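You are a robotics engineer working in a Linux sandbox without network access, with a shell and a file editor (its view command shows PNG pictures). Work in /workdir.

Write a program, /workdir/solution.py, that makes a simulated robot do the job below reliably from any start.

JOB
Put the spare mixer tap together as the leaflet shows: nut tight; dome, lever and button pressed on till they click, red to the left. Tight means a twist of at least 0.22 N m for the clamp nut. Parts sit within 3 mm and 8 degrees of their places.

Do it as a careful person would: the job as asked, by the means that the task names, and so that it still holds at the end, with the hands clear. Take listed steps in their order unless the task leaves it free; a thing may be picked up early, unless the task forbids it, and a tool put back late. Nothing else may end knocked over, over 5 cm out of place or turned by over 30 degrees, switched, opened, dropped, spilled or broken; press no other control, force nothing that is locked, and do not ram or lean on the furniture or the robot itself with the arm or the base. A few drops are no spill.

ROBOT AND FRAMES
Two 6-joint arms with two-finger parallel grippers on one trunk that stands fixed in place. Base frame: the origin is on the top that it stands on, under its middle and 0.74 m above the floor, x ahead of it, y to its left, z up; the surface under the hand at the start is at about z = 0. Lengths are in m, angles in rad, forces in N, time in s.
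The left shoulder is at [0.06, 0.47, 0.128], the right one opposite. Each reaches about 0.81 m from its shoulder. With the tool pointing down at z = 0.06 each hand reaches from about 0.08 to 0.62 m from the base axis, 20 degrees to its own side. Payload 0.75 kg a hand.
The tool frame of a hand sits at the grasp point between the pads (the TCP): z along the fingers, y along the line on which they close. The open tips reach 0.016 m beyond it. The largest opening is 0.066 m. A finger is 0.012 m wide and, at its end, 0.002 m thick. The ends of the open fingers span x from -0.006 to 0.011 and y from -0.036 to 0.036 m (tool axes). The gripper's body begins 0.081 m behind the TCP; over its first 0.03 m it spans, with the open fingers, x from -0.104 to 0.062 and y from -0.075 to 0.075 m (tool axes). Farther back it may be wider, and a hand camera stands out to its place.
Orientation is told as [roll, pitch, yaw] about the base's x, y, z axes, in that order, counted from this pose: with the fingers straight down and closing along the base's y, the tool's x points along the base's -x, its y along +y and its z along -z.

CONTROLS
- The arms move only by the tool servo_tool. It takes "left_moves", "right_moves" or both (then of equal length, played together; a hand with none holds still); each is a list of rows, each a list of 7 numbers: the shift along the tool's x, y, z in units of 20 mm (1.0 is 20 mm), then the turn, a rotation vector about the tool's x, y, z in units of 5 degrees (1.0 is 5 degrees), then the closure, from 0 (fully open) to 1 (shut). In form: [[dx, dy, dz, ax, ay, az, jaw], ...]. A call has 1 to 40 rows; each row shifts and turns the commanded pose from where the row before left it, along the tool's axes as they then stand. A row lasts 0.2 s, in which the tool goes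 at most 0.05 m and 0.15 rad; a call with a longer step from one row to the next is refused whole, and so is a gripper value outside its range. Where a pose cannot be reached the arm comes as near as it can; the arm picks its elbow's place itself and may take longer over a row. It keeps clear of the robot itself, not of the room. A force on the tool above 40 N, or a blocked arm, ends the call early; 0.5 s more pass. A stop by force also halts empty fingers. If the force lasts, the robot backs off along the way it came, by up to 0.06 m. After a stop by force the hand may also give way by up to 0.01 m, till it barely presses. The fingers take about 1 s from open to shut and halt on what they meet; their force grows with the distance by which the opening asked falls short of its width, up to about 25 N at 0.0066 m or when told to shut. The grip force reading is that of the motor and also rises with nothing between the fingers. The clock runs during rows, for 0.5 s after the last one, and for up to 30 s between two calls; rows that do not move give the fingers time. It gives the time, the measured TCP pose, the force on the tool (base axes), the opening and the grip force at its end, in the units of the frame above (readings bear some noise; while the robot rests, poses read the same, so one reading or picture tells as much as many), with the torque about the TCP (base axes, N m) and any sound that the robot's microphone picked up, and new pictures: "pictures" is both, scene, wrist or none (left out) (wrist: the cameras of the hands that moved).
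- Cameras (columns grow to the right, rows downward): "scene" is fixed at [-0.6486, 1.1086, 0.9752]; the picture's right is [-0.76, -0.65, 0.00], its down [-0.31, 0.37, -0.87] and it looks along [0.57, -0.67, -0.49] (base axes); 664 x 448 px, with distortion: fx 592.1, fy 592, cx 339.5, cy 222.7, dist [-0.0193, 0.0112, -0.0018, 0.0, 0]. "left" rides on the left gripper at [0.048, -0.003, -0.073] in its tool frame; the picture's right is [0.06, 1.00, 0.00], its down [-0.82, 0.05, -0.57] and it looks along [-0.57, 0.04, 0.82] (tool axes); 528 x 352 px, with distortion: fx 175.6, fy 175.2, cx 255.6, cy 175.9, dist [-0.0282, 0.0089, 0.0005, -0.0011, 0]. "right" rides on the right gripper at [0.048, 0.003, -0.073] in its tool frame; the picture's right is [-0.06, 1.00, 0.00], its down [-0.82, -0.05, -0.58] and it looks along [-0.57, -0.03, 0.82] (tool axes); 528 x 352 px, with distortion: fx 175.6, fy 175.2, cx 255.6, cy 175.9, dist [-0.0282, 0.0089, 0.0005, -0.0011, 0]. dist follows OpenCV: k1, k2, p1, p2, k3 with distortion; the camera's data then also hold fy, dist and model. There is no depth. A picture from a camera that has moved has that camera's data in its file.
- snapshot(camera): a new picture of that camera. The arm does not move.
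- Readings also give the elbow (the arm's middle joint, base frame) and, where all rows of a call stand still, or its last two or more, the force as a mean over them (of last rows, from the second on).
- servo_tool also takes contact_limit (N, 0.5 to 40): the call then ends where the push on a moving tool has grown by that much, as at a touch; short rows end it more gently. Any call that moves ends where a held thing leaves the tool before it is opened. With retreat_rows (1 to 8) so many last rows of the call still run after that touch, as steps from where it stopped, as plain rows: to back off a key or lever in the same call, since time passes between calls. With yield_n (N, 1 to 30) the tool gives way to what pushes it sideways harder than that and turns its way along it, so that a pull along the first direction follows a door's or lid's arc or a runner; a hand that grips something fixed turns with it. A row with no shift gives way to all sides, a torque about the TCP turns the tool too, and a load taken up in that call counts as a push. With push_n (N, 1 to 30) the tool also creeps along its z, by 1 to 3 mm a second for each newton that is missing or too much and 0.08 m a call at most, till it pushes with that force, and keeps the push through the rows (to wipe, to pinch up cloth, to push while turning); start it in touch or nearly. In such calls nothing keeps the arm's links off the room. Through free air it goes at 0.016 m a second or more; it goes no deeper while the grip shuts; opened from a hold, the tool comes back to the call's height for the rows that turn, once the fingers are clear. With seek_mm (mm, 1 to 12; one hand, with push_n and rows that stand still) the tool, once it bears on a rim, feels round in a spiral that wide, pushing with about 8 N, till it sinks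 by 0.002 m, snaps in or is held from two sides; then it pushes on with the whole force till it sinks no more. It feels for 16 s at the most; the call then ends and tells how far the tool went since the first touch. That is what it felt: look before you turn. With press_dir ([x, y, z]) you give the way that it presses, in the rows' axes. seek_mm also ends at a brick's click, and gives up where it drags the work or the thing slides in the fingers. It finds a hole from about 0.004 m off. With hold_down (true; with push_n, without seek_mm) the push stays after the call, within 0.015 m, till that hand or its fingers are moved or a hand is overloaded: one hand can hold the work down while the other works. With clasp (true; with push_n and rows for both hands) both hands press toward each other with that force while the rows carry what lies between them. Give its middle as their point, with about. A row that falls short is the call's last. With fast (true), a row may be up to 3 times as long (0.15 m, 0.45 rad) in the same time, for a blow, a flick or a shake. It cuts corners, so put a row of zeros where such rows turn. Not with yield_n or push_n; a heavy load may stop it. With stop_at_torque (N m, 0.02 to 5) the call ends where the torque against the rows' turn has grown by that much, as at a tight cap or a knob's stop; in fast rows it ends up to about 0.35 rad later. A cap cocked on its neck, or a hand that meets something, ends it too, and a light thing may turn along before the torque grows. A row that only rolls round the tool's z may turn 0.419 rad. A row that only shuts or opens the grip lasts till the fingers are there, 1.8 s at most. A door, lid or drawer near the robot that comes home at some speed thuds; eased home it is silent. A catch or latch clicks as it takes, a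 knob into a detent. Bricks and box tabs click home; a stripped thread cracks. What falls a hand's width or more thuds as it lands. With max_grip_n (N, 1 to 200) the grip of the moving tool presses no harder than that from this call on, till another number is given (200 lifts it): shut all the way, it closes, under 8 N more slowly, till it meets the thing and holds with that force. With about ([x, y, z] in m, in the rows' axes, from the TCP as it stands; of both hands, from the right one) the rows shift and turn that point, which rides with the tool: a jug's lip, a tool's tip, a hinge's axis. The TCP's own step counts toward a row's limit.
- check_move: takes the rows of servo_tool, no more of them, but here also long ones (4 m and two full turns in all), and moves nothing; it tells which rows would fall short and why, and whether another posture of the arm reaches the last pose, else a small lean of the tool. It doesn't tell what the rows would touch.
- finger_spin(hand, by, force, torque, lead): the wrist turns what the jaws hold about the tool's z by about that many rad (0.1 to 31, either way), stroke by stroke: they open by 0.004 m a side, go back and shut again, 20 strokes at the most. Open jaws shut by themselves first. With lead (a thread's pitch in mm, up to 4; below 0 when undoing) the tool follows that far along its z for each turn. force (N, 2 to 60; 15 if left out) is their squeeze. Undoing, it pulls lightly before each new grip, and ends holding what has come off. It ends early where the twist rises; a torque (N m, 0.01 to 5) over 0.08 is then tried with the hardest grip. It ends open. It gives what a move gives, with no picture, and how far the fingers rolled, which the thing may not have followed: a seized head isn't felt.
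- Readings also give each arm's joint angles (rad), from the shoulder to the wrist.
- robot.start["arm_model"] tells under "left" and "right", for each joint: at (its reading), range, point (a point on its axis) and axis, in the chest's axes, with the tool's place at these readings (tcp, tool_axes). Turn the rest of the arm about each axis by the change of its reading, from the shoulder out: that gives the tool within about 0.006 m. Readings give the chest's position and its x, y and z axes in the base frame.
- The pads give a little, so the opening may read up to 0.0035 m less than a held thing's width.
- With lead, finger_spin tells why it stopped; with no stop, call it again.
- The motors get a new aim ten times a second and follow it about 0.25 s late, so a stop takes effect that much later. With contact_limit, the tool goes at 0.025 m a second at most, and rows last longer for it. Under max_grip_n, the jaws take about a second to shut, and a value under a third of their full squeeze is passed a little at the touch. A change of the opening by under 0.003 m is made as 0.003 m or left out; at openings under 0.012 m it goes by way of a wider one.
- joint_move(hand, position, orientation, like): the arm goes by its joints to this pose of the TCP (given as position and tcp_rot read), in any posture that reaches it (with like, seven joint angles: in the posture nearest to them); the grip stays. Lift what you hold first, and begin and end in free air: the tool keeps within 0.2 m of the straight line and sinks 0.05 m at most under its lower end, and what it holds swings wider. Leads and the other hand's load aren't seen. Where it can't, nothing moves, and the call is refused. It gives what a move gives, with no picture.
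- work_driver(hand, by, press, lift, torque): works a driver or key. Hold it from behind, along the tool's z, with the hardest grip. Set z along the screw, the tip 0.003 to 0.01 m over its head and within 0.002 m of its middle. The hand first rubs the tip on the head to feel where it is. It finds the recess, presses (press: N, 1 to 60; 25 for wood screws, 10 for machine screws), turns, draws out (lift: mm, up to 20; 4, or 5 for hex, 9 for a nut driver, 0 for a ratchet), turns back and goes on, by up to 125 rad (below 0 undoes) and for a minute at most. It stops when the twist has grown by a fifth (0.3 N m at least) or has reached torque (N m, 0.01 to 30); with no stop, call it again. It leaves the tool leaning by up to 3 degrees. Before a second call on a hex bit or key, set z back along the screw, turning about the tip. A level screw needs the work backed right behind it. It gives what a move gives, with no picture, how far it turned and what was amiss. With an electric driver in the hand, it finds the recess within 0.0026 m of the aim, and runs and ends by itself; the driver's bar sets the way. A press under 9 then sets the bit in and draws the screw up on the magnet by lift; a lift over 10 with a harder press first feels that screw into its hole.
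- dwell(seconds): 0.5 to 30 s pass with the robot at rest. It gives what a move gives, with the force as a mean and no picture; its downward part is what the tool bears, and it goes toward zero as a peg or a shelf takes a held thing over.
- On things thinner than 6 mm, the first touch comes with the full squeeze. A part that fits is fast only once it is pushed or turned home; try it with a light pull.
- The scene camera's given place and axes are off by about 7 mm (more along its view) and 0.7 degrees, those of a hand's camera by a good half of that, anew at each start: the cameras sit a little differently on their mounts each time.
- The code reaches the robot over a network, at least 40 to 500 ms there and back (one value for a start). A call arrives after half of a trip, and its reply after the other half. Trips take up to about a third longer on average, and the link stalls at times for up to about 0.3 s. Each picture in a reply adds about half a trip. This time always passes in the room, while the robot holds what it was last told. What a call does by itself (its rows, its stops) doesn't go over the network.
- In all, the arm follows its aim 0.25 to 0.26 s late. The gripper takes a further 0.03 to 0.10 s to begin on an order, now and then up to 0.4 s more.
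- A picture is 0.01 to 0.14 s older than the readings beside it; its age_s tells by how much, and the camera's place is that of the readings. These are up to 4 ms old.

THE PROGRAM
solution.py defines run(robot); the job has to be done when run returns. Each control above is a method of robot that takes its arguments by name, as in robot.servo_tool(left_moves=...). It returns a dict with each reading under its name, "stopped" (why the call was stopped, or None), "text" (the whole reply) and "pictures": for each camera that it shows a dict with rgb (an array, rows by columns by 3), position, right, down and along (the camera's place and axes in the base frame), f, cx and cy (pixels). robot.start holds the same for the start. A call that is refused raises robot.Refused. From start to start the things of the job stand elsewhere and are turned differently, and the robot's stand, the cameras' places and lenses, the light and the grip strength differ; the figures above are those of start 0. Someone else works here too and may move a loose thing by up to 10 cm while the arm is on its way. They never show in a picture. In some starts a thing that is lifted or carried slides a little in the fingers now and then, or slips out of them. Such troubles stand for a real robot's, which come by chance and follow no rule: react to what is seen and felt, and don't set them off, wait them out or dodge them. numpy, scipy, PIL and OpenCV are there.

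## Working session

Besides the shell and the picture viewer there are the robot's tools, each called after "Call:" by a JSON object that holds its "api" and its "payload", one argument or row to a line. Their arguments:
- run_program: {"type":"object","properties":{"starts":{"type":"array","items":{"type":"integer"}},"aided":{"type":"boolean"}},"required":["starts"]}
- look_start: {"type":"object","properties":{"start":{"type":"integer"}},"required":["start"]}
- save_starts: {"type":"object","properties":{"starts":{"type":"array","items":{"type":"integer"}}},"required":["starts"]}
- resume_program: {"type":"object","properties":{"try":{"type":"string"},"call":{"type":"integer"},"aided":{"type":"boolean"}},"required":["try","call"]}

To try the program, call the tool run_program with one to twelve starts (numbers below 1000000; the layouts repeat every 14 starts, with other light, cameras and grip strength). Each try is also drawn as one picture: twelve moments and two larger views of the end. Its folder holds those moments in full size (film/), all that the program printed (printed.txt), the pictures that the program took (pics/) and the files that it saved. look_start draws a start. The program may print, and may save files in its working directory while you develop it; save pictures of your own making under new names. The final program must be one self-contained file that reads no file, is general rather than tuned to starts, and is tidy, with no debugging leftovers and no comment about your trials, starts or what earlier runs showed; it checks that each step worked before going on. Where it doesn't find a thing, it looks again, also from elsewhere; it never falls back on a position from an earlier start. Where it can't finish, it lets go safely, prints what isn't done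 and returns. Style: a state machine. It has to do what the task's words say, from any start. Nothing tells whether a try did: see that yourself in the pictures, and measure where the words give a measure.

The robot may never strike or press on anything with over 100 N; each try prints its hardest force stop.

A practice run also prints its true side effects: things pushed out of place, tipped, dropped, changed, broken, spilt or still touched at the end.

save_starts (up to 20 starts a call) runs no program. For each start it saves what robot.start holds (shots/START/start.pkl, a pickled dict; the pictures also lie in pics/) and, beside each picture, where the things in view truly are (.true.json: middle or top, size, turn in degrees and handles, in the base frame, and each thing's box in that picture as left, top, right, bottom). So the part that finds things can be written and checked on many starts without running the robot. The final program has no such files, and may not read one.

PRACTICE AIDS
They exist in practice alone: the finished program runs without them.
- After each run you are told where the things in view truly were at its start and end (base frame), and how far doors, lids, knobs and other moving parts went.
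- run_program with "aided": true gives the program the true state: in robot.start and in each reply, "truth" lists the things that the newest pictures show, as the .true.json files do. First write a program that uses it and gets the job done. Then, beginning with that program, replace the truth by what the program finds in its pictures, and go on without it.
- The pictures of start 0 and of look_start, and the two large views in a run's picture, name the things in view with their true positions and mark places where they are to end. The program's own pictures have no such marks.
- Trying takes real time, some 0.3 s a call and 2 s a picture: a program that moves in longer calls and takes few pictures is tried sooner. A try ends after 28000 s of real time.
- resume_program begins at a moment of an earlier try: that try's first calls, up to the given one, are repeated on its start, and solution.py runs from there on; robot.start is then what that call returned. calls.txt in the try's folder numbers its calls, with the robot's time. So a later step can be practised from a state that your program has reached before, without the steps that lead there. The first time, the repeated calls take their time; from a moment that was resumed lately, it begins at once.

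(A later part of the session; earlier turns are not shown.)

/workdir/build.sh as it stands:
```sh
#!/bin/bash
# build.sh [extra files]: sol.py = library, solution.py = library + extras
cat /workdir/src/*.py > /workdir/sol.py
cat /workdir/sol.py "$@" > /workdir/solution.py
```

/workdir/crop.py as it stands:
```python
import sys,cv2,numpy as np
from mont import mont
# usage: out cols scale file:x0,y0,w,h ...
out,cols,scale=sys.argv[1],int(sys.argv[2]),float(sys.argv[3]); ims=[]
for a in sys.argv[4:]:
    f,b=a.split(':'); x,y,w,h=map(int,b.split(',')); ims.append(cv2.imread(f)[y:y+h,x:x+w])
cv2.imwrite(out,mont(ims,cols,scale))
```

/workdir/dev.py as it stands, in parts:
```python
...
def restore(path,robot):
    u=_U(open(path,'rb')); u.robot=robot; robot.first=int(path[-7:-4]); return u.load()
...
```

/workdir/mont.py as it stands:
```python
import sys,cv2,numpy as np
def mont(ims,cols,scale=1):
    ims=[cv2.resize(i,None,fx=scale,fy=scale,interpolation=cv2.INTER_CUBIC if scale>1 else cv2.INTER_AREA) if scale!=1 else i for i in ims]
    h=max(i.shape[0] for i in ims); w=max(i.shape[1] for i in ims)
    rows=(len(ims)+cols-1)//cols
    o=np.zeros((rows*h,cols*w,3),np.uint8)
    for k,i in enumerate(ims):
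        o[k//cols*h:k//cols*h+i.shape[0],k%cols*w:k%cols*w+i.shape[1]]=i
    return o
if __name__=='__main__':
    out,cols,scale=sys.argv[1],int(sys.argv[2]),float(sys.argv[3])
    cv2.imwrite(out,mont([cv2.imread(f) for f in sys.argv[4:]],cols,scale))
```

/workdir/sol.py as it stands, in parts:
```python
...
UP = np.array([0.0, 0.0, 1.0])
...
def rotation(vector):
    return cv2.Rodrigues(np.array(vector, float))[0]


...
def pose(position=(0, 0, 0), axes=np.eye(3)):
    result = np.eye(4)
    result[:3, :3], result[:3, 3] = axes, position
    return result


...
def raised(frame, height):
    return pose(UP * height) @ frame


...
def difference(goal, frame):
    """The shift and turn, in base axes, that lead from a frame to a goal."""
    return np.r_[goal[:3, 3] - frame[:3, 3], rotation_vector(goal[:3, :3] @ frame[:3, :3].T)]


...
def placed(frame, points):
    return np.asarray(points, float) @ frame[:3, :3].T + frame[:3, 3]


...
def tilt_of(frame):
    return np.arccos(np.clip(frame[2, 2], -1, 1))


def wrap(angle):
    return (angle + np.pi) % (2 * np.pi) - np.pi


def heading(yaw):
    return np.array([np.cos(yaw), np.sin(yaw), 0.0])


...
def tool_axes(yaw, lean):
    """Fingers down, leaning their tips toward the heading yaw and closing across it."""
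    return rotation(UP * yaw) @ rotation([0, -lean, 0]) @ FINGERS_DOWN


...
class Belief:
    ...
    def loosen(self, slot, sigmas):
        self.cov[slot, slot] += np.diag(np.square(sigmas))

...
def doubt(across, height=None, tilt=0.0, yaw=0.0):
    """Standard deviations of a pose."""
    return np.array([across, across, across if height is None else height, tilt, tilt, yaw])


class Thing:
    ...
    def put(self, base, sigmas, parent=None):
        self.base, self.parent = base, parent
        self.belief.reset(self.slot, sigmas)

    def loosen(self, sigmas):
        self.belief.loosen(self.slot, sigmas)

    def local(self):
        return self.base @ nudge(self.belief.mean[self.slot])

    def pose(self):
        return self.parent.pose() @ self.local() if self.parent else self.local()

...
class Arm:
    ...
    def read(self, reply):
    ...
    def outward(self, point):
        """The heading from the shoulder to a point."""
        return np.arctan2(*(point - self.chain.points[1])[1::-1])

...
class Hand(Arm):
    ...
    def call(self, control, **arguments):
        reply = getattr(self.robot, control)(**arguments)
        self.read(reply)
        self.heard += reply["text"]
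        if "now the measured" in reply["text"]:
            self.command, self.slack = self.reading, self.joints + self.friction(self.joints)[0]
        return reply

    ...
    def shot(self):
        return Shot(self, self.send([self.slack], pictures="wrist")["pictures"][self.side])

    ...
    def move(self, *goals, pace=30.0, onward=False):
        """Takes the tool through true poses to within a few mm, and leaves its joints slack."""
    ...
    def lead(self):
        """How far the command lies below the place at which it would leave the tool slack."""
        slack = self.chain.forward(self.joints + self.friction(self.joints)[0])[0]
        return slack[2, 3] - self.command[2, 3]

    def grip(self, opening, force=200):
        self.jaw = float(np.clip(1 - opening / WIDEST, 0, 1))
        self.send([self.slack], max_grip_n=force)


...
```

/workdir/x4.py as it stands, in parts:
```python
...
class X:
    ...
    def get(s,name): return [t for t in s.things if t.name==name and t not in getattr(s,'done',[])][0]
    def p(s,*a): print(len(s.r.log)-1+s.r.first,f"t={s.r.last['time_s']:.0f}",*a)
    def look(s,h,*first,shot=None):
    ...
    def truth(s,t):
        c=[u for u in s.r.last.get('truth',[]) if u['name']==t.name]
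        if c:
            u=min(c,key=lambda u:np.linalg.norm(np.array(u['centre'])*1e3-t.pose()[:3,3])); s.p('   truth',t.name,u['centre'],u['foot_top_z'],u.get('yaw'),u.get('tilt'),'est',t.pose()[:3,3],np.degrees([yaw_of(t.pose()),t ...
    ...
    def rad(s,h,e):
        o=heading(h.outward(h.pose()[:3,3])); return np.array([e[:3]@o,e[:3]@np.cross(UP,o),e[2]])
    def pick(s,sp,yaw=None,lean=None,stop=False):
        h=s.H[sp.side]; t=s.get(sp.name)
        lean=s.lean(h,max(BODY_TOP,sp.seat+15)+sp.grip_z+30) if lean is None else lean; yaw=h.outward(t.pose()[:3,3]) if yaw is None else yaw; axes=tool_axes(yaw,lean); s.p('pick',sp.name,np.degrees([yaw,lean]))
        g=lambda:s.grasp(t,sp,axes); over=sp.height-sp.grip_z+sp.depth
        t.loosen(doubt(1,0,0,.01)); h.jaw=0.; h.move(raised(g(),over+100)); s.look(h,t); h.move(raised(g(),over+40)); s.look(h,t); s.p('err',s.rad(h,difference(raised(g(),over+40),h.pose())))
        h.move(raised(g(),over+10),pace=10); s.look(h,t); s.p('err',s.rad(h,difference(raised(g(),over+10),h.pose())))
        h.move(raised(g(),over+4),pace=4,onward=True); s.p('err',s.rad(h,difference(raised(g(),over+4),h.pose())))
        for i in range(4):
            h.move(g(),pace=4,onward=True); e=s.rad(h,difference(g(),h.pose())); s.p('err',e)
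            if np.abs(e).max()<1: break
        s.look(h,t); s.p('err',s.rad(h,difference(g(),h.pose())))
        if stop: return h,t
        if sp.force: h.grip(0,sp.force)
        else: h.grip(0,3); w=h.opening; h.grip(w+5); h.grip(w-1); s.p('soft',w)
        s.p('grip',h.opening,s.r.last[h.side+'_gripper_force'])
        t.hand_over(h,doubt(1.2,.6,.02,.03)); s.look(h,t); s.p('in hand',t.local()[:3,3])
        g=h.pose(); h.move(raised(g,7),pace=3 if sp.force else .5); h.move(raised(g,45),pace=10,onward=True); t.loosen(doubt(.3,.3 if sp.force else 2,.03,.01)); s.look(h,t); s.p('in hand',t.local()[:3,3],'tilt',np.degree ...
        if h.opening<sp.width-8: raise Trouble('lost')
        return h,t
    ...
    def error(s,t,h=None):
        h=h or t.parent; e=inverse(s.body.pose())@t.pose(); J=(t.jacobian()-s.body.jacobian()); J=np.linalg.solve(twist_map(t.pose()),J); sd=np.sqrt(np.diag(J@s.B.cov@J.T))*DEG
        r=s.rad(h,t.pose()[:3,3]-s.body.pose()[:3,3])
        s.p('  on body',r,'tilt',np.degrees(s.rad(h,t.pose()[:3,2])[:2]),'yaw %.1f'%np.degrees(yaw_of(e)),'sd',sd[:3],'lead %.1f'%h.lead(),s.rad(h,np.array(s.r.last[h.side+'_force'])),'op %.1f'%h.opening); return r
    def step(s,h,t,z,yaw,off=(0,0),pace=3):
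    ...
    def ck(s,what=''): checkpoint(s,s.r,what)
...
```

```bash
cd /workdir && for d in runs/038*; do echo $d; grep -v " look " $d/log.txt | cut -c1-150 ; done
```

```text
runs/038_start0
5 t=12 body 103 41.9 2.5
8 t=18 body 84 41.9 2.6
11 t=23 body 70 41.9 3.0
16 t=32 body 103 41.300000000000004 2.8
19 t=38 body 84 41.300000000000004 3.0
22 t=44 body 70 41.9 3.5
27 t=53 body 103 41.9 2.1
30 t=58 body 84 41.9 2.5
33 t=64 body 70 41.9 2.9
48 t=94    truth base seal [0.248, 0.178, 0.014] [0.003, 0.025] -89.0 16 est [247.75 177.52  11.79] [-0.7  16.69]
50 t=96    truth base seal [0.248, 0.178, 0.014] [0.003, 0.025] -89.0 16 est [247.78 177.55  11.72] [-0.71 16.65]
51 t=98 lean 5.0 [ 0.25 -0.34 -1.12]
54 t=104    truth base seal [0.25, 0.18, 0.057] [0.052, 0.062] -90.0 5 est [251.13 179.89  55.42] [-59.27   3.89]
54 t=104 5.1000000000000005 [ 3.71 24.19 19.25] [0.75 3.75]
CHECKPOINT 54 
58 t=114   on body [ -0.48  -0.21 137.39] tilt [ 0.04 -0.4 ] yaw 95.3 sd [0.27 0.22 0.43] lead 1.7 [-17.2    0.79  -7.1 ] op 5.1
58 t=114    truth base seal [0.352, -0.004, 0.138] [0.136, 0.141] -89.0 1 est [352.18  -3.02 137.34] [-58.22   0.4 ]
58 t=114    truth tap body [0.352, -0.004, 0.054] [0.0, 0.108] -153.0 0 est [352.59  -3.34  -0.04] [-153.47    0.13]
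60 t=117   on body [  0.96   0.28 123.6 ] tilt [-0.15 -0.23] yaw 95.3 sd [0.21 0.17 0.35] lead -0.1 [ 7.51 -0.31  0.3 ] op 5.1
61 t=119   on body [ -0.79   0.39 110.94] tilt [0.29 0.03] yaw 94.9 sd [0.31 0.28 0.41] lead -5.2 [23.23 -1.09  4.5 ] op 5.1
62 t=120   on body [ -0.87   0.62 110.57] tilt [ 0.28 -0.04] yaw 94.9 sd [0.19 0.16 0.3 ] lead -5.4 [22.61 -0.98  3.7 ] op 5.1
63 t=121   on body [ -1.49   1.13 113.42] tilt [ 0.29 -0.17] yaw 95.4 sd [0.22 0.2  0.33] lead -5.2 [-9.45 -0.08 -6.8 ] op 5.1
64 t=122   on body [ -1.37   1.16 113.82] tilt [ 0.29 -0.2 ] yaw 95.4 sd [0.17 0.14 0.27] lead -4.8 [-7.54  0.45 -6.5 ] op 5.1
65 t=123   on body [  0.25  -0.48 114.27] tilt [-0.01  0.08] yaw 94.9 sd [0.2  0.18 0.29] lead -2.5 [12.68  0.14  2.2 ] op 5.1
66 t=124    truth base seal [0.352, -0.005, 0.116] [0.113, 0.119] -89.0 2 est [351.95  -3.79 114.28] [-58.51   0.08]
CHECKPOINT 66 
67 t=126   on body [  1.38  -0.38 109.6 ] tilt [-0.3   0.18] yaw 94.9 sd [0.25 0.24 0.33] lead -0.7 [20.22 -1.32  5.  ] op 5.1
69 t=127   on body [  0.8   -0.24 109.37] tilt [-0.33  0.17] yaw 95.0 sd [0.16 0.13 0.26] lead -0.8 [16.79 -0.9   4.3 ] op 5.1
71 t=129    truth base seal [0.353, -0.004, 0.108] [0.104, 0.112] -90.0 3 est [352.78  -3.84 109.49] [-58.37   0.37]
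CHECKPOINT 72 
runs/038_start1
14 t=29    truth base seal [0.255, 0.202, 0.014] [0.001, 0.027] -90.0 17 est [254.29 201.74  12.4 ] [ 0.08 17.38]
16 t=32    truth base seal [0.255, 0.202, 0.014] [0.001, 0.027] -90.0 17 est [254.29 201.79  12.22] [ 0.09 17.31]
17 t=34 lean 5.0 [-0.2  -0.24 -0.65]
20 t=40    truth base seal [0.257, 0.202, 0.058] [0.055, 0.062] -91.0 3 est [256.9  201.97  56.42] [-60.66   2.92]
20 t=40 4.7 [ 3.96 24.13 18.99] [1.06 3.79]
CHECKPOINT 20 
24 t=50   on body [  0.77   1.89 139.57] tilt [-0.47 -0.46] yaw 161.3 sd [0.3  0.22 0.52] lead 1.9 [12.47  0.54  4.3 ] op 4.7
24 t=50    truth base seal [0.293, -0.002, 0.14] [0.138, 0.143] -94.0 1 est [292.85  -1.42 139.6 ] [-63.77   0.65]
24 t=50    truth tap body [0.29, -0.002, 0.054] [0.0, 0.108] 135.0 0 est [290.81  -1.48   0.03] [134.95   0.04]
26 t=53   on body [ -0.24   0.54 126.53] tilt [-0.28 -0.19] yaw 161.3 sd [0.24 0.19 0.41] lead 2.9 [-10.63  -0.61  -5.3 ] op 4.7
27 t=56   on body [ -0.12   0.83 115.18] tilt [ 0.12 -0.24] yaw 161.1 sd [0.3  0.26 0.45] lead 2.0 [-12.42   0.29  -5.5 ] op 4.7
28 t=56   on body [ -0.3    0.73 115.38] tilt [ 0.18 -0.2 ] yaw 161.0 sd [0.2  0.16 0.35] lead 2.3 [-11.84   1.12  -4.8 ] op 4.7
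29 t=58   on body [  1.06  -0.53 113.72] tilt [-0.27  0.14] yaw 161.4 sd [0.24 0.21 0.38] lead 3.1 [4.56 0.21 0.8 ] op 4.7
30 t=59   on body [  1.21  -0.51 113.51] tilt [-0.28  0.14] yaw 161.4 sd [0.18 0.15 0.32] lead 3.0 [ 5.11 -0.03  1.1 ] op 4.7
31 t=61   on body [ -0.04  -0.1  113.3 ] tilt [ 0.03 -0.05] yaw 161.0 sd [0.2  0.17 0.33] lead 4.3 [-0.47  0.42 -1.  ] op 4.7
32 t=62    truth base seal [0.29, -0.002, 0.114] [0.112, 0.117] -94.0 0 est [290.69  -1.58 113.33] [-64.     0.06]
CHECKPOINT 32 
33 t=63   on body [  0.03  -0.45 106.15] tilt [-0.04  0.06] yaw 160.9 sd [0.27 0.25 0.37] lead 2.4 [-7.8   0.11 -4.7 ] op 4.7
35 t=65   on body [ -0.29  -0.42 106.48] tilt [-0.03 -0.04] yaw 160.8 sd [0.17 0.15 0.32] lead 2.7 [-7.63 -0.51 -3.5 ] op 4.7
37 t=67    truth base seal [0.29, -0.002, 0.109] [0.106, 0.112] -94.0 2 est [290.33  -1.46 106.61] [-63.94   0.05]
CHECKPOINT 38 
runs/038_start3
14 t=29    truth base seal [0.258, 0.195, 0.014] [0.001, 0.027] -88.0 17 est [257.46 195.49  12.22] [ 0.06 17.41]
16 t=32    truth base seal [0.258, 0.195, 0.014] [0.001, 0.027] -88.0 17 est [257.45 195.58  12.28] [ 0.08 17.46]
17 t=34 lean 5.0 [ 0.25 -0.26  0.43]
20 t=39    truth base seal [0.261, 0.196, 0.059] [0.056, 0.062] -89.0 2 est [260.84 196.16  57.11] [-59.75   0.71]
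20 t=39 4.6 [ 3.58 24.07 16.88] [-0.8   1.45]
CHECKPOINT 20 
24 t=50   on body [  1.36   1.78 138.02] tilt [-0.   -0.66] yaw 65.9 sd [0.3  0.22 0.49] lead 1.6 [-11.19   0.47  -5.8 ] op 4.7
24 t=50    truth base seal [0.284, -0.001, 0.139] [0.137, 0.142] -94.0 1 est [283.61  -0.38 138.05] [-64.49   0.66]
24 t=50    truth tap body [0.282, 0.0, 0.054] [0.0, 0.108] -130.0 0 est [281.45   0.18   0.02] [-130.35    0.08]
26 t=52   on body [  0.76   0.55 122.74] tilt [ 0.01 -0.43] yaw 65.5 sd [0.22 0.17 0.38] lead -1.3 [-6.35 -0.16 -5.2 ] op 4.7
27 t=54   on body [  0.47   0.09 116.74] tilt [-0.   -0.02] yaw 65.6 sd [0.27 0.23 0.42] lead -0.5 [ 5.63 -1.05 -0.5 ] op 4.7
28 t=55   on body [  0.44   0.19 116.79] tilt [-0.09 -0.03] yaw 65.7 sd [0.19 0.15 0.34] lead -0.4 [ 6.02 -0.12 -0.2 ] op 4.7
29 t=57   on body [ -0.67   0.42 112.59] tilt [ 0.08 -0.02] yaw 65.7 sd [0.23 0.2  0.36] lead -0.9 [-7.05 -0.53 -5.2 ] op 4.7
30 t=58   on body [ -0.64   0.34 112.69] tilt [ 0.1  -0.03] yaw 65.7 sd [0.16 0.14 0.3 ] lead -0.7 [-6.92 -0.47 -4.9 ] op 4.7
31 t=59   on body [ -0.38   0.35 112.89] tilt [-0.02 -0.03] yaw 65.7 sd [0.17 0.16 0.31] lead 0.2 [-9.85 -0.22 -6.4 ] op 4.7
32 t=60    truth base seal [0.282, 0.0, 0.115] [0.112, 0.117] -94.0 1 est [281.77   0.53 112.91] [-64.71   0.03]
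CHECKPOINT 32 
33 t=62   on body [  0.89  -0.1  110.35] tilt [-0.37  0.07] yaw 65.8 sd [0.22 0.2  0.34] lead 2.2 [8.78 0.02 2.9 ] op 4.7
35 t=64   on body [  0.87   0.01 110.27] tilt [-0.38  0.06] yaw 65.8 sd [0.15 0.13 0.28] lead 2.1 [7.1 0.4 2.3] op 4.7
37 t=66    truth base seal [0.284, -0.001, 0.104] [0.09, 0.118] -101.0 25 est [282.01  -0.89 109.99] [-64.64   0.39]
CHECKPOINT 38 
```

```bash
cd /workdir && a=""; for s in 0 1 3; do d=runs/038_start$s/pics; r=$(ls $d/*_right.png | tail -2); l=$(ls $d/*_left.png | tail -1); for f in $r; do a="$a $f:190,90,150,100"; done; a="$a $l:150,110,150,100"; done; python3 crop.py v/a.png 3 3 $a
```

```text
(no output)
```

View /workdir/v/a.png

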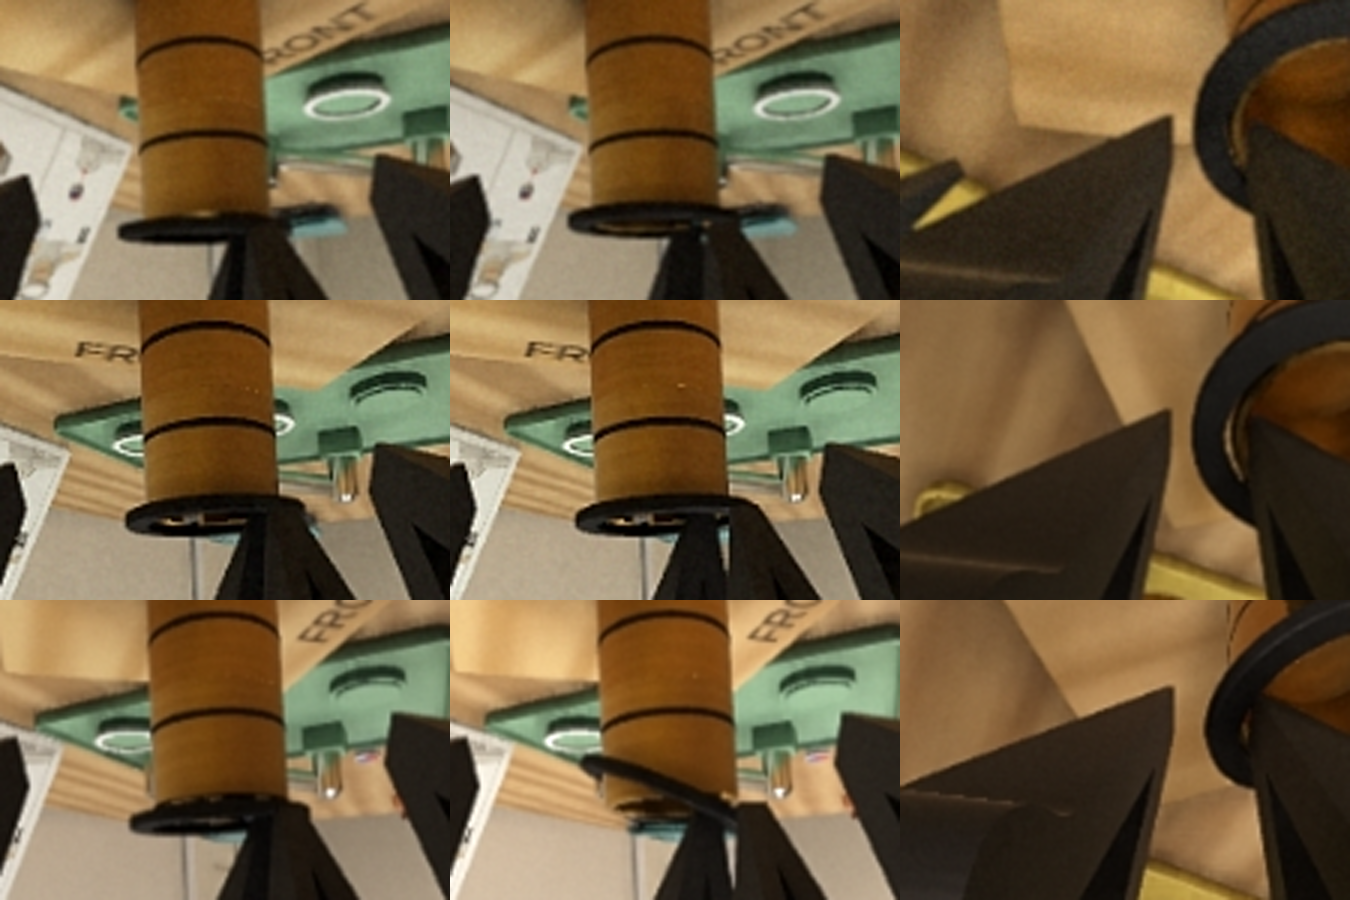

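```bash
cd /workdir && cp y.py y038.py && cat > y.py <<'EOF'
def run2(robot):
    b=[u for u in robot.start['truth'] if u['name']=='tap body'][0]['centre'][0]
    s=restore({.352:'/workdir/runs/038_start0/ck_072.pkl',.29:'/workdir/runs/038_start1/ck_038.pkl',.282:'/workdir/runs/038_start3/ck_038.pkl'}[b],robot); h,o=s.H['left'],s.H['right']; t=s.get('base seal')
    def tr():
        o.shot(); u=[u for u in robot.last['truth'] if u['name']=='base seal']; return (u[0]['centre'],u[0]['tilt']) if u else None
    R=h.pose()[:3,:3]; h.move(raised(h.pose(),15),pace=6); s.p(tr())
    t.put(pose(UP*106),doubt(1.5,2,.2,0),s.body)
    def at(z): return pose(placed(s.body.pose(),UP*z)-R@[4,0,16.5],R)
    h.jaw=1-47/66; h.move(at(135)); s.look(h,t); s.truth(t)
    h.move(at(116),pace=4,onward=True); s.look(h,t); s.truth(t)
    for z in (112,108,104,98,90,70):
        ok=h.move(at(z),pace=3,onward=True); s.p(z,s.rad(h,difference(h.pose(),at(0))),'lead %.1f'%h.lead(),tr())
        if not ok or h.pose()[2,3]>at(z)[2,3]+4: break
EOF
./build.sh dev.py x4.py y.py
```

```text
(no output)
```

Call:
{"api": "resume_program", "payload": {
  "try": "038_start0",
  "call": 72,
  "aided": true
}}

```text
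start 0: the program ran to its end; ended at 146 s after 12 calls; force stops 0; side effects: mixer seal is still touched; picture: runs/039_start0/film.png
truly, at the start (base frame, m): tap body middle [0.352, -0.004, 0.054], turned -153.0 degrees; base seal middle [0.241, 0.176, 0.014], turned -89.0 degrees; chrome plinth middle [0.249, -0.229, 0.009], turned -91.0 degrees; bearing ring middle [0.329, 0.177, 0.015], turned -89.0 degrees; swivel spout middle [0.36, 0.266, 0.033], turned -89.0 degrees; bearing ring middle [0.417, 0.179, 0.015], turned -89.0 degrees; tap cartridge middle [0.422, -0.32, 0.036], turned -91.0 degrees; clamp nut middle [0.337, -0.23, 0.012], turned -91.0 degrees; chrome dome middle [0.425, -0.232, 0.015], turned -91.0 degrees; tap lever middle [0.288, -0.318, 0.018], turned -91.0 degrees; index button middle [0.2, 0.373, 0.006], turned -87.0 degrees; green tray middle [0.328, 0.221, 0.013], turned -89.0 degrees; yellow tray middle [0.336, -0.274, 0.006], turned -91.0 degrees; tap leaflet middle [0.607, 0.014, 0.133], turned -90.0 degrees
truly, at the end (base frame, m): tap body middle [0.352, -0.004, 0.054], turned -153.0 degrees; base seal middle [0.353, -0.004, 0.107], turned -90.0 degrees; chrome plinth middle [0.249, -0.229, 0.009], turned -91.0 degrees; bearing ring middle [0.329, 0.177, 0.015], turned -89.0 degrees; swivel spout middle [0.36, 0.266, 0.033], turned -89.0 degrees; bearing ring middle [0.417, 0.179, 0.015], turned -89.0 degrees; tap cartridge middle [0.422, -0.32, 0.036], turned -91.0 degrees; clamp nut middle [0.337, -0.23, 0.012], turned -91.0 degrees; chrome dome middle [0.425, -0.232, 0.015], turned -91.0 degrees; tap lever middle [0.288, -0.318, 0.018], turned -91.0 degrees; index button middle [0.2, 0.373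, 0.006], turned -87.0 degrees; yellow tray middle [0.336, -0.274, 0.006], turned -91.0 degrees; tap leaflet middle [0.607, 0.014, 0.133], turned -90.0 degrees; green tray middle [0.328, 0.221, 0.013], turned -89.0 degrees
```

Call:
{"api": "resume_program", "payload": {
  "try": "038_start3",
  "call": 38,
  "aided": true
}}

```text
start 3: the program ran to its end; ended at 90 s after 16 calls; force stops 0; side effects: mixer seal is still touched; picture: runs/040_start3/film.png
truly, at the start (base frame, m): tap body middle [0.282, 0.0, 0.054], turned -130.0 degrees; base seal middle [0.252, 0.191, 0.014], turned -90.0 degrees; chrome plinth middle [0.252, -0.221, 0.009], turned -90.0 degrees; bearing ring middle [0.34, 0.191, 0.015], turned -90.0 degrees; swivel spout middle [0.372, 0.279, 0.033], turned -90.0 degrees; bearing ring middle [0.428, 0.191, 0.015], turned -90.0 degrees; tap cartridge middle [0.427, -0.309, 0.036], turned -90.0 degrees; clamp nut middle [0.34, -0.221, 0.012], turned -90.0 degrees; chrome dome middle [0.428, -0.221, 0.015], turned -90.0 degrees; tap lever middle [0.292, -0.309, 0.018], turned -90.0 degrees; index button middle [0.271, 0.378, 0.006], turned 40.0 degrees; green tray middle [0.34, 0.235, 0.013], turned -90.0 degrees; yellow tray middle [0.34, -0.265, 0.006], turned -90.0 degrees; tap leaflet middle [0.606, -0.002, 0.133], turned -87.0 degrees
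truly, at the end (base frame, m): tap body middle [0.282, 0.0, 0.054], turned -130.0 degrees; base seal middle [0.284, -0.001, 0.104], turned -102.0 degrees; chrome plinth middle [0.252, -0.221, 0.009], turned -90.0 degrees; bearing ring middle [0.34, 0.191, 0.015], turned -90.0 degrees; swivel spout middle [0.372, 0.279, 0.033], turned -90.0 degrees; bearing ring middle [0.428, 0.191, 0.015], turned -90.0 degrees; tap cartridge middle [0.427, -0.309, 0.036], turned -90.0 degrees; clamp nut middle [0.34, -0.221, 0.012], turned -90.0 degrees; chrome dome middle [0.428, -0.221, 0.015], turned -90.0 degrees; tap lever middle [0.292, -0.309, 0.018], turned -90.0 degrees; index button middle [0.271, 0.378, 0.006], turned 40.0 degrees; yellow tray middle [0.34, -0.265, 0.006], turned -90.0 degrees; green tray middle [0.34, 0.235, 0.013], turned -90.0 degrees; tap leaflet middle [0.606, -0.002, 0.133], turned -87.0 degrees
```

```bash
cd /workdir && for d in runs/039* runs/040*; do echo $d; cat $d/log.txt | cut -c1-150 ; done
```

```text
runs/039_start0
74 t=133 ([0.353, -0.004, 0.108], 3)
76 t=136 look l {'tray': 0.78, 'body': 0.9, 'seal': 0.84} cam moved [-0.1  -0.49  0.31  0.05  0.01  0.02]
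76 t=136    truth base seal [0.353, -0.004, 0.108] [0.104, 0.112] -90.0 3 est [352.52  -3.38 106.23] [-153.44    2.82]
78 t=139 look l {'tray': 0.98, 'body': 0.74, 'seal': 0.88} cam moved [-0.    0.05  0.1   0.01  0.   -0.01]
78 t=139    truth base seal [0.353, -0.004, 0.108] [0.104, 0.112] -90.0 3 est [352.46  -3.39 106.17] [-153.45    2.95]
80 t=141 112 [  0.61   0.44 111.82] lead -0.3 ([0.353, -0.004, 0.108], 3)
82 t=144 108 [  0.35   0.38 111.47] lead 3.2 ([0.353, -0.004, 0.108], 3)
84 t=146 104 [  0.11   0.18 110.37] lead 9.6 ([0.353, -0.004, 0.107], 0)
runs/040_start3
40 t=70 ([0.284, -0.001, 0.104], 25)
42 t=72 look l {'tray': 0.86, 'body': 0.85, 'seal': 0.96} cam moved [ 0.64 -1.03  0.56 -0.04 -0.03 -0.01]
42 t=72    truth base seal [0.284, -0.001, 0.104] [0.09, 0.118] -102.0 25 est [283.33  -1.28 103.57] [-130.43   25.81]
44 t=76 look l {'tray': 0.88, 'body': 0.81, 'seal': 0.56} cam moved [ 0.41 -0.39  0.04  0.08  0.03  0.03]
44 t=76    truth base seal [0.283, -0.001, 0.103] [0.088, 0.118] -104.0 24 est [283.42  -1.66 103.74] [-130.45   25.5 ]
46 t=78 112 [ -0.44  -0.39 113.65] lead -1.1 ([0.283, -0.001, 0.103], 24)
48 t=81 108 [ -0.98  -2.38 106.99] lead -2.1 ([0.283, -0.001, 0.104], 24)
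50 t=84 104 [  0.13  -2.37 107.05] lead 1.0 ([0.283, -0.001, 0.104], 23)
52 t=86 98 [  1.1  -2.2 101.9] lead 4.9 ([0.283, -0.001, 0.104], 23)
54 t=90 90 [  1.45  -2.3  101.04] lead 15.8 ([0.284, -0.001, 0.104], 24)
```

```bash
cd /workdir && python3 - <<'EOF'
s=open('y.py').read()
s=s[:s.index("    for z in (112")]+'''    h.move(at(110),pace=3,onward=True); down=[float(v) for v in h.pose()[:3,:3].T@-UP]
    for f in (5,10,15,20,25,30):
        r=h.call('servo_tool',left_moves=[[0,0,0,0,0,0,h.jaw]]*10,push_n=f,press_dir=down); s.p(f,s.rad(h,difference(h.pose(),at(0))),r['left_force'],tr())
        if h.pose()[2,3]<at(95)[2,3]: break
'''
s=s.replace("o.shot(); u=","robot.snapshot(camera='right'); u=")
open('y.py','w').write(s)
EOF
./build.sh dev.py x4.py y.py
```

```text
(no output)
```

Call:
{"api": "resume_program", "payload": {
  "try": "038_start0",
  "call": 72,
  "aided": true
}}

```text
start 0: the program ran to its end; ended at 132 s after 2 calls; force stops 0; side effects: none; picture: runs/041_start0/film.png
truly, at the start (base frame, m): tap body middle [0.352, -0.004, 0.054], turned -153.0 degrees; base seal middle [0.241, 0.176, 0.014], turned -89.0 degrees; chrome plinth middle [0.249, -0.229, 0.009], turned -91.0 degrees; bearing ring middle [0.329, 0.177, 0.015], turned -89.0 degrees; swivel spout middle [0.36, 0.266, 0.033], turned -89.0 degrees; bearing ring middle [0.417, 0.179, 0.015], turned -89.0 degrees; tap cartridge middle [0.422, -0.32, 0.036], turned -91.0 degrees; clamp nut middle [0.337, -0.23, 0.012], turned -91.0 degrees; chrome dome middle [0.425, -0.232, 0.015], turned -91.0 degrees; tap lever middle [0.288, -0.318, 0.018], turned -91.0 degrees; index button middle [0.2, 0.373, 0.006], turned -87.0 degrees; green tray middle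 [0.328, 0.221, 0.013], turned -89.0 degrees; yellow tray middle [0.336, -0.274, 0.006], turned -91.0 degrees; tap leaflet middle [0.607, 0.014, 0.133], turned -90.0 degrees
truly, at the end (base frame, m): tap body middle [0.352, -0.004, 0.054], turned -153.0 degrees; base seal middle [0.353, -0.004, 0.108], turned -90.0 degrees; chrome plinth middle [0.249, -0.229, 0.009], turned -91.0 degrees; bearing ring middle [0.329, 0.177, 0.015], turned -89.0 degrees; swivel spout middle [0.36, 0.266, 0.033], turned -89.0 degrees; bearing ring middle [0.417, 0.179, 0.015], turned -89.0 degrees; tap cartridge middle [0.422, -0.32, 0.036], turned -91.0 degrees; clamp nut middle [0.337, -0.23, 0.012], turned -91.0 degrees; chrome dome middle [0.425, -0.232, 0.015], turned -91.0 degrees; tap lever middle [0.288, -0.318, 0.018], turned -91.0 degrees; index button middle [0.2, 0.373, 0.006], turned -87.0 degrees; yellow tray middle [0.336, -0.274, 0.006], turned -91.0 degrees; tap leaflet middle [0.607, 0.014, 0.133], turned -90.0 degrees; green tray middle [0.328, 0.221, 0.013], turned -89.0 degrees
```

```bash
cd /workdir && for d in runs/041*; do echo $d; cat $d/log.txt | cut -c1-250 ; done
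```

```text
runs/041_start0
   >> 2 snapshot ['taken']
Traceback (most recent call last):
  File "solution.py", line 923, in run
    try: run2(robot)
         ~~~~^^^^^^^
  File "solution.py", line 931, in run2
    R=h.pose()[:3,:3]; h.move(raised(h.pose(),15),pace=6); s.p(tr())
                                                           ~~~^^^^^^
  File "solution.py", line 855, in p
    def p(s,*a): print(len(s.r.log)-1+s.r.first,f"t={s.r.last['time_s']:.0f}",*a)
                                                     ~~~~~~~~^^^^^^^^^^
KeyError: 'time_s'
```

```bash
cd /workdir && sed -i "s/s.r.last\['time_s'\]:.0f/s.r.last.get('time_s',0):.0f/" x4.py && ./build.sh dev.py x4.py y.py
```

```text
(no output)
```

Call:
{"api": "resume_program", "payload": {
  "try": "038_start0",
  "call": 72,
  "aided": true
}}

```text
start 0: the program ran to its end; ended at 156 s after 19 calls; force stops 1, the hardest at 40 N; side effects: mixer seal is still touched; picture: runs/042_start0/film.png
truly, at the start (base frame, m): tap body middle [0.352, -0.004, 0.054], turned -153.0 degrees; base seal middle [0.241, 0.176, 0.014], turned -89.0 degrees; chrome plinth middle [0.249, -0.229, 0.009], turned -91.0 degrees; bearing ring middle [0.329, 0.177, 0.015], turned -89.0 degrees; swivel spout middle [0.36, 0.266, 0.033], turned -89.0 degrees; bearing ring middle [0.417, 0.179, 0.015], turned -89.0 degrees; tap cartridge middle [0.422, -0.32, 0.036], turned -91.0 degrees; clamp nut middle [0.337, -0.23, 0.012], turned -91.0 degrees; chrome dome middle [0.425, -0.232, 0.015], turned -91.0 degrees; tap lever middle [0.288, -0.318, 0.018], turned -91.0 degrees; index button middle [0.2, 0.373, 0.006], turned -87.0 degrees; green tray middle [0.328, 0.221, 0.013], turned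 -89.0 degrees; yellow tray middle [0.336, -0.274, 0.006], turned -91.0 degrees; tap leaflet middle [0.607, 0.014, 0.133], turned -90.0 degrees
truly, at the end (base frame, m): tap body middle [0.352, -0.004, 0.054], turned -153.0 degrees; base seal middle [0.353, -0.004, 0.104], turned -90.0 degrees; chrome plinth middle [0.249, -0.229, 0.009], turned -91.0 degrees; bearing ring middle [0.329, 0.177, 0.015], turned -89.0 degrees; swivel spout middle [0.36, 0.266, 0.033], turned -89.0 degrees; bearing ring middle [0.417, 0.179, 0.015], turned -89.0 degrees; tap cartridge middle [0.422, -0.32, 0.036], turned -91.0 degrees; clamp nut middle [0.337, -0.23, 0.012], turned -91.0 degrees; chrome dome middle [0.425, -0.232, 0.015], turned -91.0 degrees; tap lever middle [0.288, -0.318, 0.018], turned -91.0 degrees; index button middle [0.2, 0.373, 0.006], turned -87.0 degrees; yellow tray middle [0.336, -0.274, 0.006], turned -91.0 degrees; tap leaflet middle [0.607, 0.014, 0.133], turned -90.0 degrees; green tray middle [0.328, 0.221, 0.013], turned -89.0 degrees
```

```bash
cd /workdir && for d in runs/042*; do echo $d; grep -v taken $d/log.txt | cut -c1-250 ; done
```

```text
runs/042_start0
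74 t=0 ([0.353, -0.004, 0.108], 3)
76 t=135 look l {'tray': 0.78, 'body': 0.86, 'seal': 0.86} cam moved [ 0.04 -0.36  0.4   0.06 -0.    0.01]
76 t=135    truth base seal [0.353, -0.004, 0.108] [0.104, 0.112] -90.0 3 est [352.55  -3.4  106.15] [-153.44    2.69]
78 t=138 look l {'tray': 0.96, 'body': 0.71, 'seal': 0.85} cam moved [-0.37 -0.14 -0.    0.06 -0.01 -0.  ]
78 t=138    truth base seal [0.353, -0.004, 0.108] [0.104, 0.112] -90.0 3 est [352.52  -3.39 106.22] [-153.46    2.87]
81 t=0 5 [ -0.08   0.23 111.3 ] [7.5, -13.9, 15.8] ([0.353, -0.005, 0.107], 5)
83 t=0 10 [ -0.15   0.27 111.26] [5.2, -12.3, 16.7] ([0.353, -0.005, 0.107], 5)
85 t=0 15 [  2.6    0.14 109.24] [5.1, -10.1, 20.0] ([0.353, -0.005, 0.105], 10)
87 t=0 20 [  5.31   0.3  106.69] [6.0, -9.1, 26.2] ([0.353, -0.004, 0.104], 16)
89 t=0 25 [  7.69   0.51 105.88] [2.2, -5.5, 29.9] ([0.353, -0.004, 0.104], 16)
   >> 18 servo_tool ['stopped in row 6 (left hand): the force on the tool passed its limit at 40 N (the readings are from after the stop); the commanded pose is now the measured one']
91 t=0 30 [  9.23   0.5  106.3 ] [-1.3, 1.8, 1.4] ([0.353, -0.004, 0.104], 16)
```

```bash
cd /workdir && python3 - <<'EOF'
s=open('y.py').read()
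s=s.replace("h.jaw=1-47/66","h.jaw=0.")
s=s[:s.index("    h.move(at(110)")]+'''    h.move(at(104),pace=3,onward=True); down=[float(v) for v in h.pose()[:3,:3].T@-UP]
    h.grip(0,5); s.p(h.opening,s.rad(h,difference(h.pose(),at(0))),tr()); s.ck()
    s.look(h,t); s.p('seal on body',t.local()[:3,3],np.degrees(t.local()[:2,2]))
    r=h.call('servo_tool',left_moves=[[0,0,0,0,0,0,h.jaw]]*10,push_n=8,seek_mm=3,press_dir=down); s.p(h.opening,s.rad(h,difference(h.pose(),at(0))),r['left_force'],tr())
'''
open('y.py','w').write(s)
EOF
./build.sh dev.py x4.py y.py
```

```text
(no output)
```

Call:
{"api": "resume_program", "payload": {
  "try": "038_start0",
  "call": 72,
  "aided": true
}}

```text
start 0: the program ran to its end; ended at 146 s after 12 calls; force stops 0; side effects: mixer seal is still touched; picture: runs/043_start0/film.png
truly, at the start (base frame, m): tap body middle [0.352, -0.004, 0.054], turned -153.0 degrees; base seal middle [0.241, 0.176, 0.014], turned -89.0 degrees; chrome plinth middle [0.249, -0.229, 0.009], turned -91.0 degrees; bearing ring middle [0.329, 0.177, 0.015], turned -89.0 degrees; swivel spout middle [0.36, 0.266, 0.033], turned -89.0 degrees; bearing ring middle [0.417, 0.179, 0.015], turned -89.0 degrees; tap cartridge middle [0.422, -0.32, 0.036], turned -91.0 degrees; clamp nut middle [0.337, -0.23, 0.012], turned -91.0 degrees; chrome dome middle [0.425, -0.232, 0.015], turned -91.0 degrees; tap lever middle [0.288, -0.318, 0.018], turned -91.0 degrees; index button middle [0.2, 0.373, 0.006], turned -87.0 degrees; green tray middle [0.328, 0.221, 0.013], turned -89.0 degrees; yellow tray middle [0.336, -0.274, 0.006], turned -91.0 degrees; tap leaflet middle [0.607, 0.014, 0.133], turned -90.0 degrees
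truly, at the end (base frame, m): tap body middle [0.352, -0.004, 0.054], turned -153.0 degrees; base seal middle [0.353, -0.005, 0.108], turned -90.0 degrees; chrome plinth middle [0.249, -0.229, 0.009], turned -91.0 degrees; bearing ring middle [0.329, 0.177, 0.015], turned -89.0 degrees; swivel spout middle [0.36, 0.266, 0.033], turned -89.0 degrees; bearing ring middle [0.417, 0.179, 0.015], turned -89.0 degrees; tap cartridge middle [0.422, -0.32, 0.036], turned -91.0 degrees; clamp nut middle [0.337, -0.23, 0.012], turned -91.0 degrees; chrome dome middle [0.425, -0.232, 0.015], turned -91.0 degrees; tap lever middle [0.288, -0.318, 0.018], turned -91.0 degrees; index button middle [0.2, 0.373, 0.006], turned -87.0 degrees; yellow tray middle [0.336, -0.274, 0.006], turned -91.0 degrees; tap leaflet middle [0.607, 0.014, 0.133], turned -90.0 degrees; green tray middle [0.328, 0.221, 0.013], turned -89.0 degrees
```

```bash
cd /workdir && for d in runs/043*; do echo $d; grep -v taken $d/log.txt | cut -c1-350 ; done
```

```text
runs/043_start0
74 t=0 ([0.353, -0.004, 0.108], 3)
76 t=135 look l {'tray': 0.82, 'body': 0.89, 'seal': 0.93} cam moved [ 0.05 -0.34  0.38  0.05  0.01 -0.01]
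76 t=135    truth base seal [0.353, -0.004, 0.108] [0.104, 0.112] -90.0 3 est [352.56  -3.39 106.12] [-153.44    2.66]
78 t=138 look l {'tray': 0.9, 'body': 0.72, 'seal': 0.88} cam moved [-0.2  -0.18  0.02  0.07 -0.   -0.01]
78 t=138    truth base seal [0.353, -0.004, 0.108] [0.104, 0.112] -90.0 3 est [352.57  -3.37 106.36] [-153.46    2.94]
81 t=0 53.8 [ -0.38   0.45 103.41] ([0.353, -0.005, 0.108], 3)
CHECKPOINT 81 
82 t=143 look l {'tray': 0.96, 'body': 0.71, 'seal': 0.89} cam moved [-0.18  0.26  0.02 -0.03  0.01 -0.03]
82 t=143 seal on body [ -0.16   0.57 106.34] [-0.42  3.07]
   >> 11 servo_tool ['stopped in row 9 (left hand): the held thing left the tool; the commanded pose is now the measured one']
84 t=0 51.2 [ 1.22  0.05 91.91] [-2.8, 2.5, -0.6] ([0.353, -0.005, 0.108], 3)
```

```bash
cd /workdir && python3 - <<'EOF'
s=open('y.py').read()
s=s[:s.index("    h.move(at(116)")]+'''    for k in range(3):
        nrm=t.pose()[:3,2]; low=np.arctan2(nrm[1],nrm[0]); out=h.outward(s.body.pose()[:3,3]); yaw=out+wrap(2*(low+np.pi/2-out))/2
        lean=s.lean(h,130); R=rotation(np.cross(UP,heading(out))*-lean*0)@tool_axes(yaw,lean*np.cos(yaw-out)); n=heading(low)
        s.p('seal on body',t.local()[:3,3],np.degrees(t.local()[:2,2]),'yaw',np.degrees(yaw-out))
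        zl=placed(t.pose(),UP*2)[2]-27*np.sin(tilt_of(t.pose()))
        def at(z,d=0): return pose(placed(s.body.pose(),UP*z)+n*d-R@[4,0,16.5],R)
        h.move(at(125),pace=10); s.look(h,t); h.move(at(zl-4),pace=3,onward=True)
        for d in (-5,-8,-10,0):
            h.move(at(zl-4,d),pace=2,onward=True); e=difference(h.pose(),at(0)); s.p(d,'%.1f %.1f'%(e[:3]@n,e[2]),tr())
        h.move(at(125),pace=10); t.loosen(doubt(1,1,.1)); s.look(h,t); u=tr()
        if u[0][2]<.1: break
'''
open('y.py','w').write(s)
EOF
./build.sh dev.py x4.py y.py
```

```text
(no output)
```

Call:
{"api": "resume_program", "payload": {
  "try": "038_start0",
  "call": 72,
  "aided": true
}}

```text
start 0: the program ran to its end; ended at 194 s after 46 calls; force stops 0; side effects: none; picture: runs/044_start0/film.png
truly, at the start (base frame, m): tap body middle [0.352, -0.004, 0.054], turned -153.0 degrees; base seal middle [0.241, 0.176, 0.014], turned -89.0 degrees; chrome plinth middle [0.249, -0.229, 0.009], turned -91.0 degrees; bearing ring middle [0.329, 0.177, 0.015], turned -89.0 degrees; swivel spout middle [0.36, 0.266, 0.033], turned -89.0 degrees; bearing ring middle [0.417, 0.179, 0.015], turned -89.0 degrees; tap cartridge middle [0.422, -0.32, 0.036], turned -91.0 degrees; clamp nut middle [0.337, -0.23, 0.012], turned -91.0 degrees; chrome dome middle [0.425, -0.232, 0.015], turned -91.0 degrees; tap lever middle [0.288, -0.318, 0.018], turned -91.0 degrees; index button middle [0.2, 0.373, 0.006], turned -87.0 degrees; green tray middle [0.328, 0.221, 0.013], turned -89.0 degrees; yellow tray middle [0.336, -0.274, 0.006], turned -91.0 degrees; tap leaflet middle [0.607, 0.014, 0.133], turned -90.0 degrees
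truly, at the end (base frame, m): tap body middle [0.352, -0.004, 0.054], turned -153.0 degrees; base seal middle [0.352, -0.003, 0.108], turned -90.0 degrees; chrome plinth middle [0.249, -0.229, 0.009], turned -91.0 degrees; bearing ring middle [0.329, 0.177, 0.015], turned -89.0 degrees; swivel spout middle [0.36, 0.266, 0.033], turned -89.0 degrees; bearing ring middle [0.417, 0.179, 0.015], turned -89.0 degrees; tap cartridge middle [0.422, -0.32, 0.036], turned -91.0 degrees; clamp nut middle [0.337, -0.23, 0.012], turned -91.0 degrees; chrome dome middle [0.425, -0.232, 0.015], turned -91.0 degrees; tap lever middle [0.288, -0.318, 0.018], turned -91.0 degrees; index button middle [0.2, 0.373, 0.006], turned -87.0 degrees; yellow tray middle [0.336, -0.274, 0.006], turned -91.0 degrees; tap leaflet middle [0.607, 0.014, 0.133], turned -90.0 degrees; green tray middle [0.328, 0.221, 0.013], turned -89.0 degrees
```

Call:
{"api": "resume_program", "payload": {
  "try": "038_start3",
  "call": 38,
  "aided": true
}}

```text
start 3: the program ran to its end; ended at 133 s after 46 calls; force stops 0; side effects: none; picture: runs/045_start3/film.png
truly, at the start (base frame, m): tap body middle [0.282, 0.0, 0.054], turned -130.0 degrees; base seal middle [0.252, 0.191, 0.014], turned -90.0 degrees; chrome plinth middle [0.252, -0.221, 0.009], turned -90.0 degrees; bearing ring middle [0.34, 0.191, 0.015], turned -90.0 degrees; swivel spout middle [0.372, 0.279, 0.033], turned -90.0 degrees; bearing ring middle [0.428, 0.191, 0.015], turned -90.0 degrees; tap cartridge middle [0.427, -0.309, 0.036], turned -90.0 degrees; clamp nut middle [0.34, -0.221, 0.012], turned -90.0 degrees; chrome dome middle [0.428, -0.221, 0.015], turned -90.0 degrees; tap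 lever middle [0.292, -0.309, 0.018], turned -90.0 degrees; index button middle [0.271, 0.378, 0.006], turned 40.0 degrees; green tray middle [0.34, 0.235, 0.013], turned -90.0 degrees; yellow tray middle [0.34, -0.265, 0.006], turned -90.0 degrees; tap leaflet middle [0.606, -0.002, 0.133], turned -87.0 degrees
truly, at the end (base frame, m): tap body middle [0.283, -0.003, 0.054], turned -131.0 degrees; base seal middle [0.283, -0.004, 0.104], turned -101.0 degrees; chrome plinth middle [0.252, -0.221, 0.009], turned -90.0 degrees; bearing ring middle [0.34, 0.191, 0.015], turned -90.0 degrees; swivel spout middle [0.372, 0.279, 0.033], turned -90.0 degrees; bearing ring middle [0.428, 0.191, 0.015], turned -90.0 degrees; tap cartridge middle [0.427, -0.309, 0.036], turned -90.0 degrees; clamp nut middle [0.34, -0.221, 0.012], turned -90.0 degrees; chrome dome middle [0.428, -0.221, 0.015], turned -90.0 degrees; tap lever middle [0.292, -0.309, 0.018], turned -90.0 degrees; index button middle [0.271, 0.378, 0.006], turned 40.0 degrees; yellow tray middle [0.34, -0.265, 0.006], turned -90.0 degrees; green tray middle [0.34, 0.235, 0.013], turned -90.0 degrees; tap leaflet middle [0.606, -0.002, 0.133], turned -87.0 degrees
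```

```bash
cd /workdir && for d in runs/044* runs/045*; do echo $d; grep -v "taken\| look " $d/log.txt | cut -c1-200 ; done
```

```text
runs/044_start0
74 t=0 ([0.353, -0.004, 0.108], 3)
76 t=135    truth base seal [0.353, -0.004, 0.108] [0.104, 0.112] -90.0 3 est [352.56  -3.39 106.12] [-153.44    2.66]
76 t=135 seal on body [ -0.21   0.55 106.1 ] [-0.27  2.8 ] yaw -88.07623419388497
81 t=0 -5 -5.1 100.4 ([0.353, -0.004, 0.108], 3)
83 t=0 -8 -6.6 101.3 ([0.352, -0.003, 0.108], 1)
85 t=0 -10 -10.1 103.4 ([0.351, 0.0, 0.11], 1)
87 t=0 0 -2.4 107.0 ([0.352, -0.003, 0.108], 1)
90 t=0 seal on body [ -0.08  -0.59 106.85] [2.34 0.79] yaw 10.50862826462948
   >> 19 servo_tool ['stopped in row 10 (left hand): the arm was blocked (hand on the other arm); the commanded pose is now the measured one']
   >> 21 servo_tool ['stopped in row 10 (left hand): the arm was blocked (hand on the other arm); the commanded pose is now the measured one']
95 t=0 -5 -4.8 107.3 ([0.352, -0.003, 0.108], 1)
97 t=0 -8 -5.7 104.5 ([0.352, -0.003, 0.108], 1)
99 t=0 -10 -6.0 102.1 ([0.352, -0.003, 0.108], 1)
101 t=0 0 -5.8 104.8 ([0.352, -0.003, 0.108], 1)
104 t=0 seal on body [ -0.07  -0.56 106.81] [0.45 1.12] yaw 63.036522298108615
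109 t=0 -5 -4.6 107.3 ([0.352, -0.003, 0.108], 1)
111 t=0 -8 -6.5 102.8 ([0.352, -0.003, 0.108], 1)
113 t=0 -10 -9.3 104.5 ([0.351, -0.001, 0.11], 1)
115 t=0 0 -3.4 103.6 ([0.352, -0.003, 0.108], 1)
runs/045_start3
40 t=0 ([0.284, -0.001, 0.104], 25)
42 t=72    truth base seal [0.284, -0.001, 0.104] [0.09, 0.118] -102.0 25 est [283.46  -1.2  103.45] [-130.4    25.81]
42 t=72 seal on body [ -0.24   1.03 103.42] [-9.5  23.08] yaw -43.13462992730168
47 t=0 -5 -7.6 86.9 ([0.281, 0.0, 0.104], 6)
49 t=0 -8 -7.8 87.3 ([0.281, 0.0, 0.104], 6)
51 t=0 -10 -8.1 88.0 ([0.281, 0.0, 0.104], 6)
53 t=0 0 -4.7 93.7 ([0.281, 0.0, 0.104], 7)
56 t=0 seal on body [ -0.16   0.88 103.51] [-9.39 22.97] yaw -43.18108725025709
61 t=0 -5 -4.3 91.1 ([0.281, 0.0, 0.104], 7)
63 t=0 -8 -7.3 91.4 ([0.281, 0.0, 0.104], 7)
65 t=0 -10 -7.5 89.1 ([0.281, 0.0, 0.104], 7)
67 t=0 0 -4.5 89.3 ([0.281, 0.0, 0.104], 7)
70 t=0 seal on body [  0.26  -0.7  103.03] [-4.12 -5.1 ] yaw 75.28574677251014
75 t=0 -5 -4.6 98.7 ([0.281, 0.0, 0.104], 7)
77 t=0 -8 -5.3 98.6 ([0.282, -0.001, 0.104], 7)
79 t=0 -10 -8.7 99.2 ([0.283, -0.004, 0.104], 7)
81 t=0 0 -4.5 95.4 ([0.283, -0.004, 0.104], 7)
```

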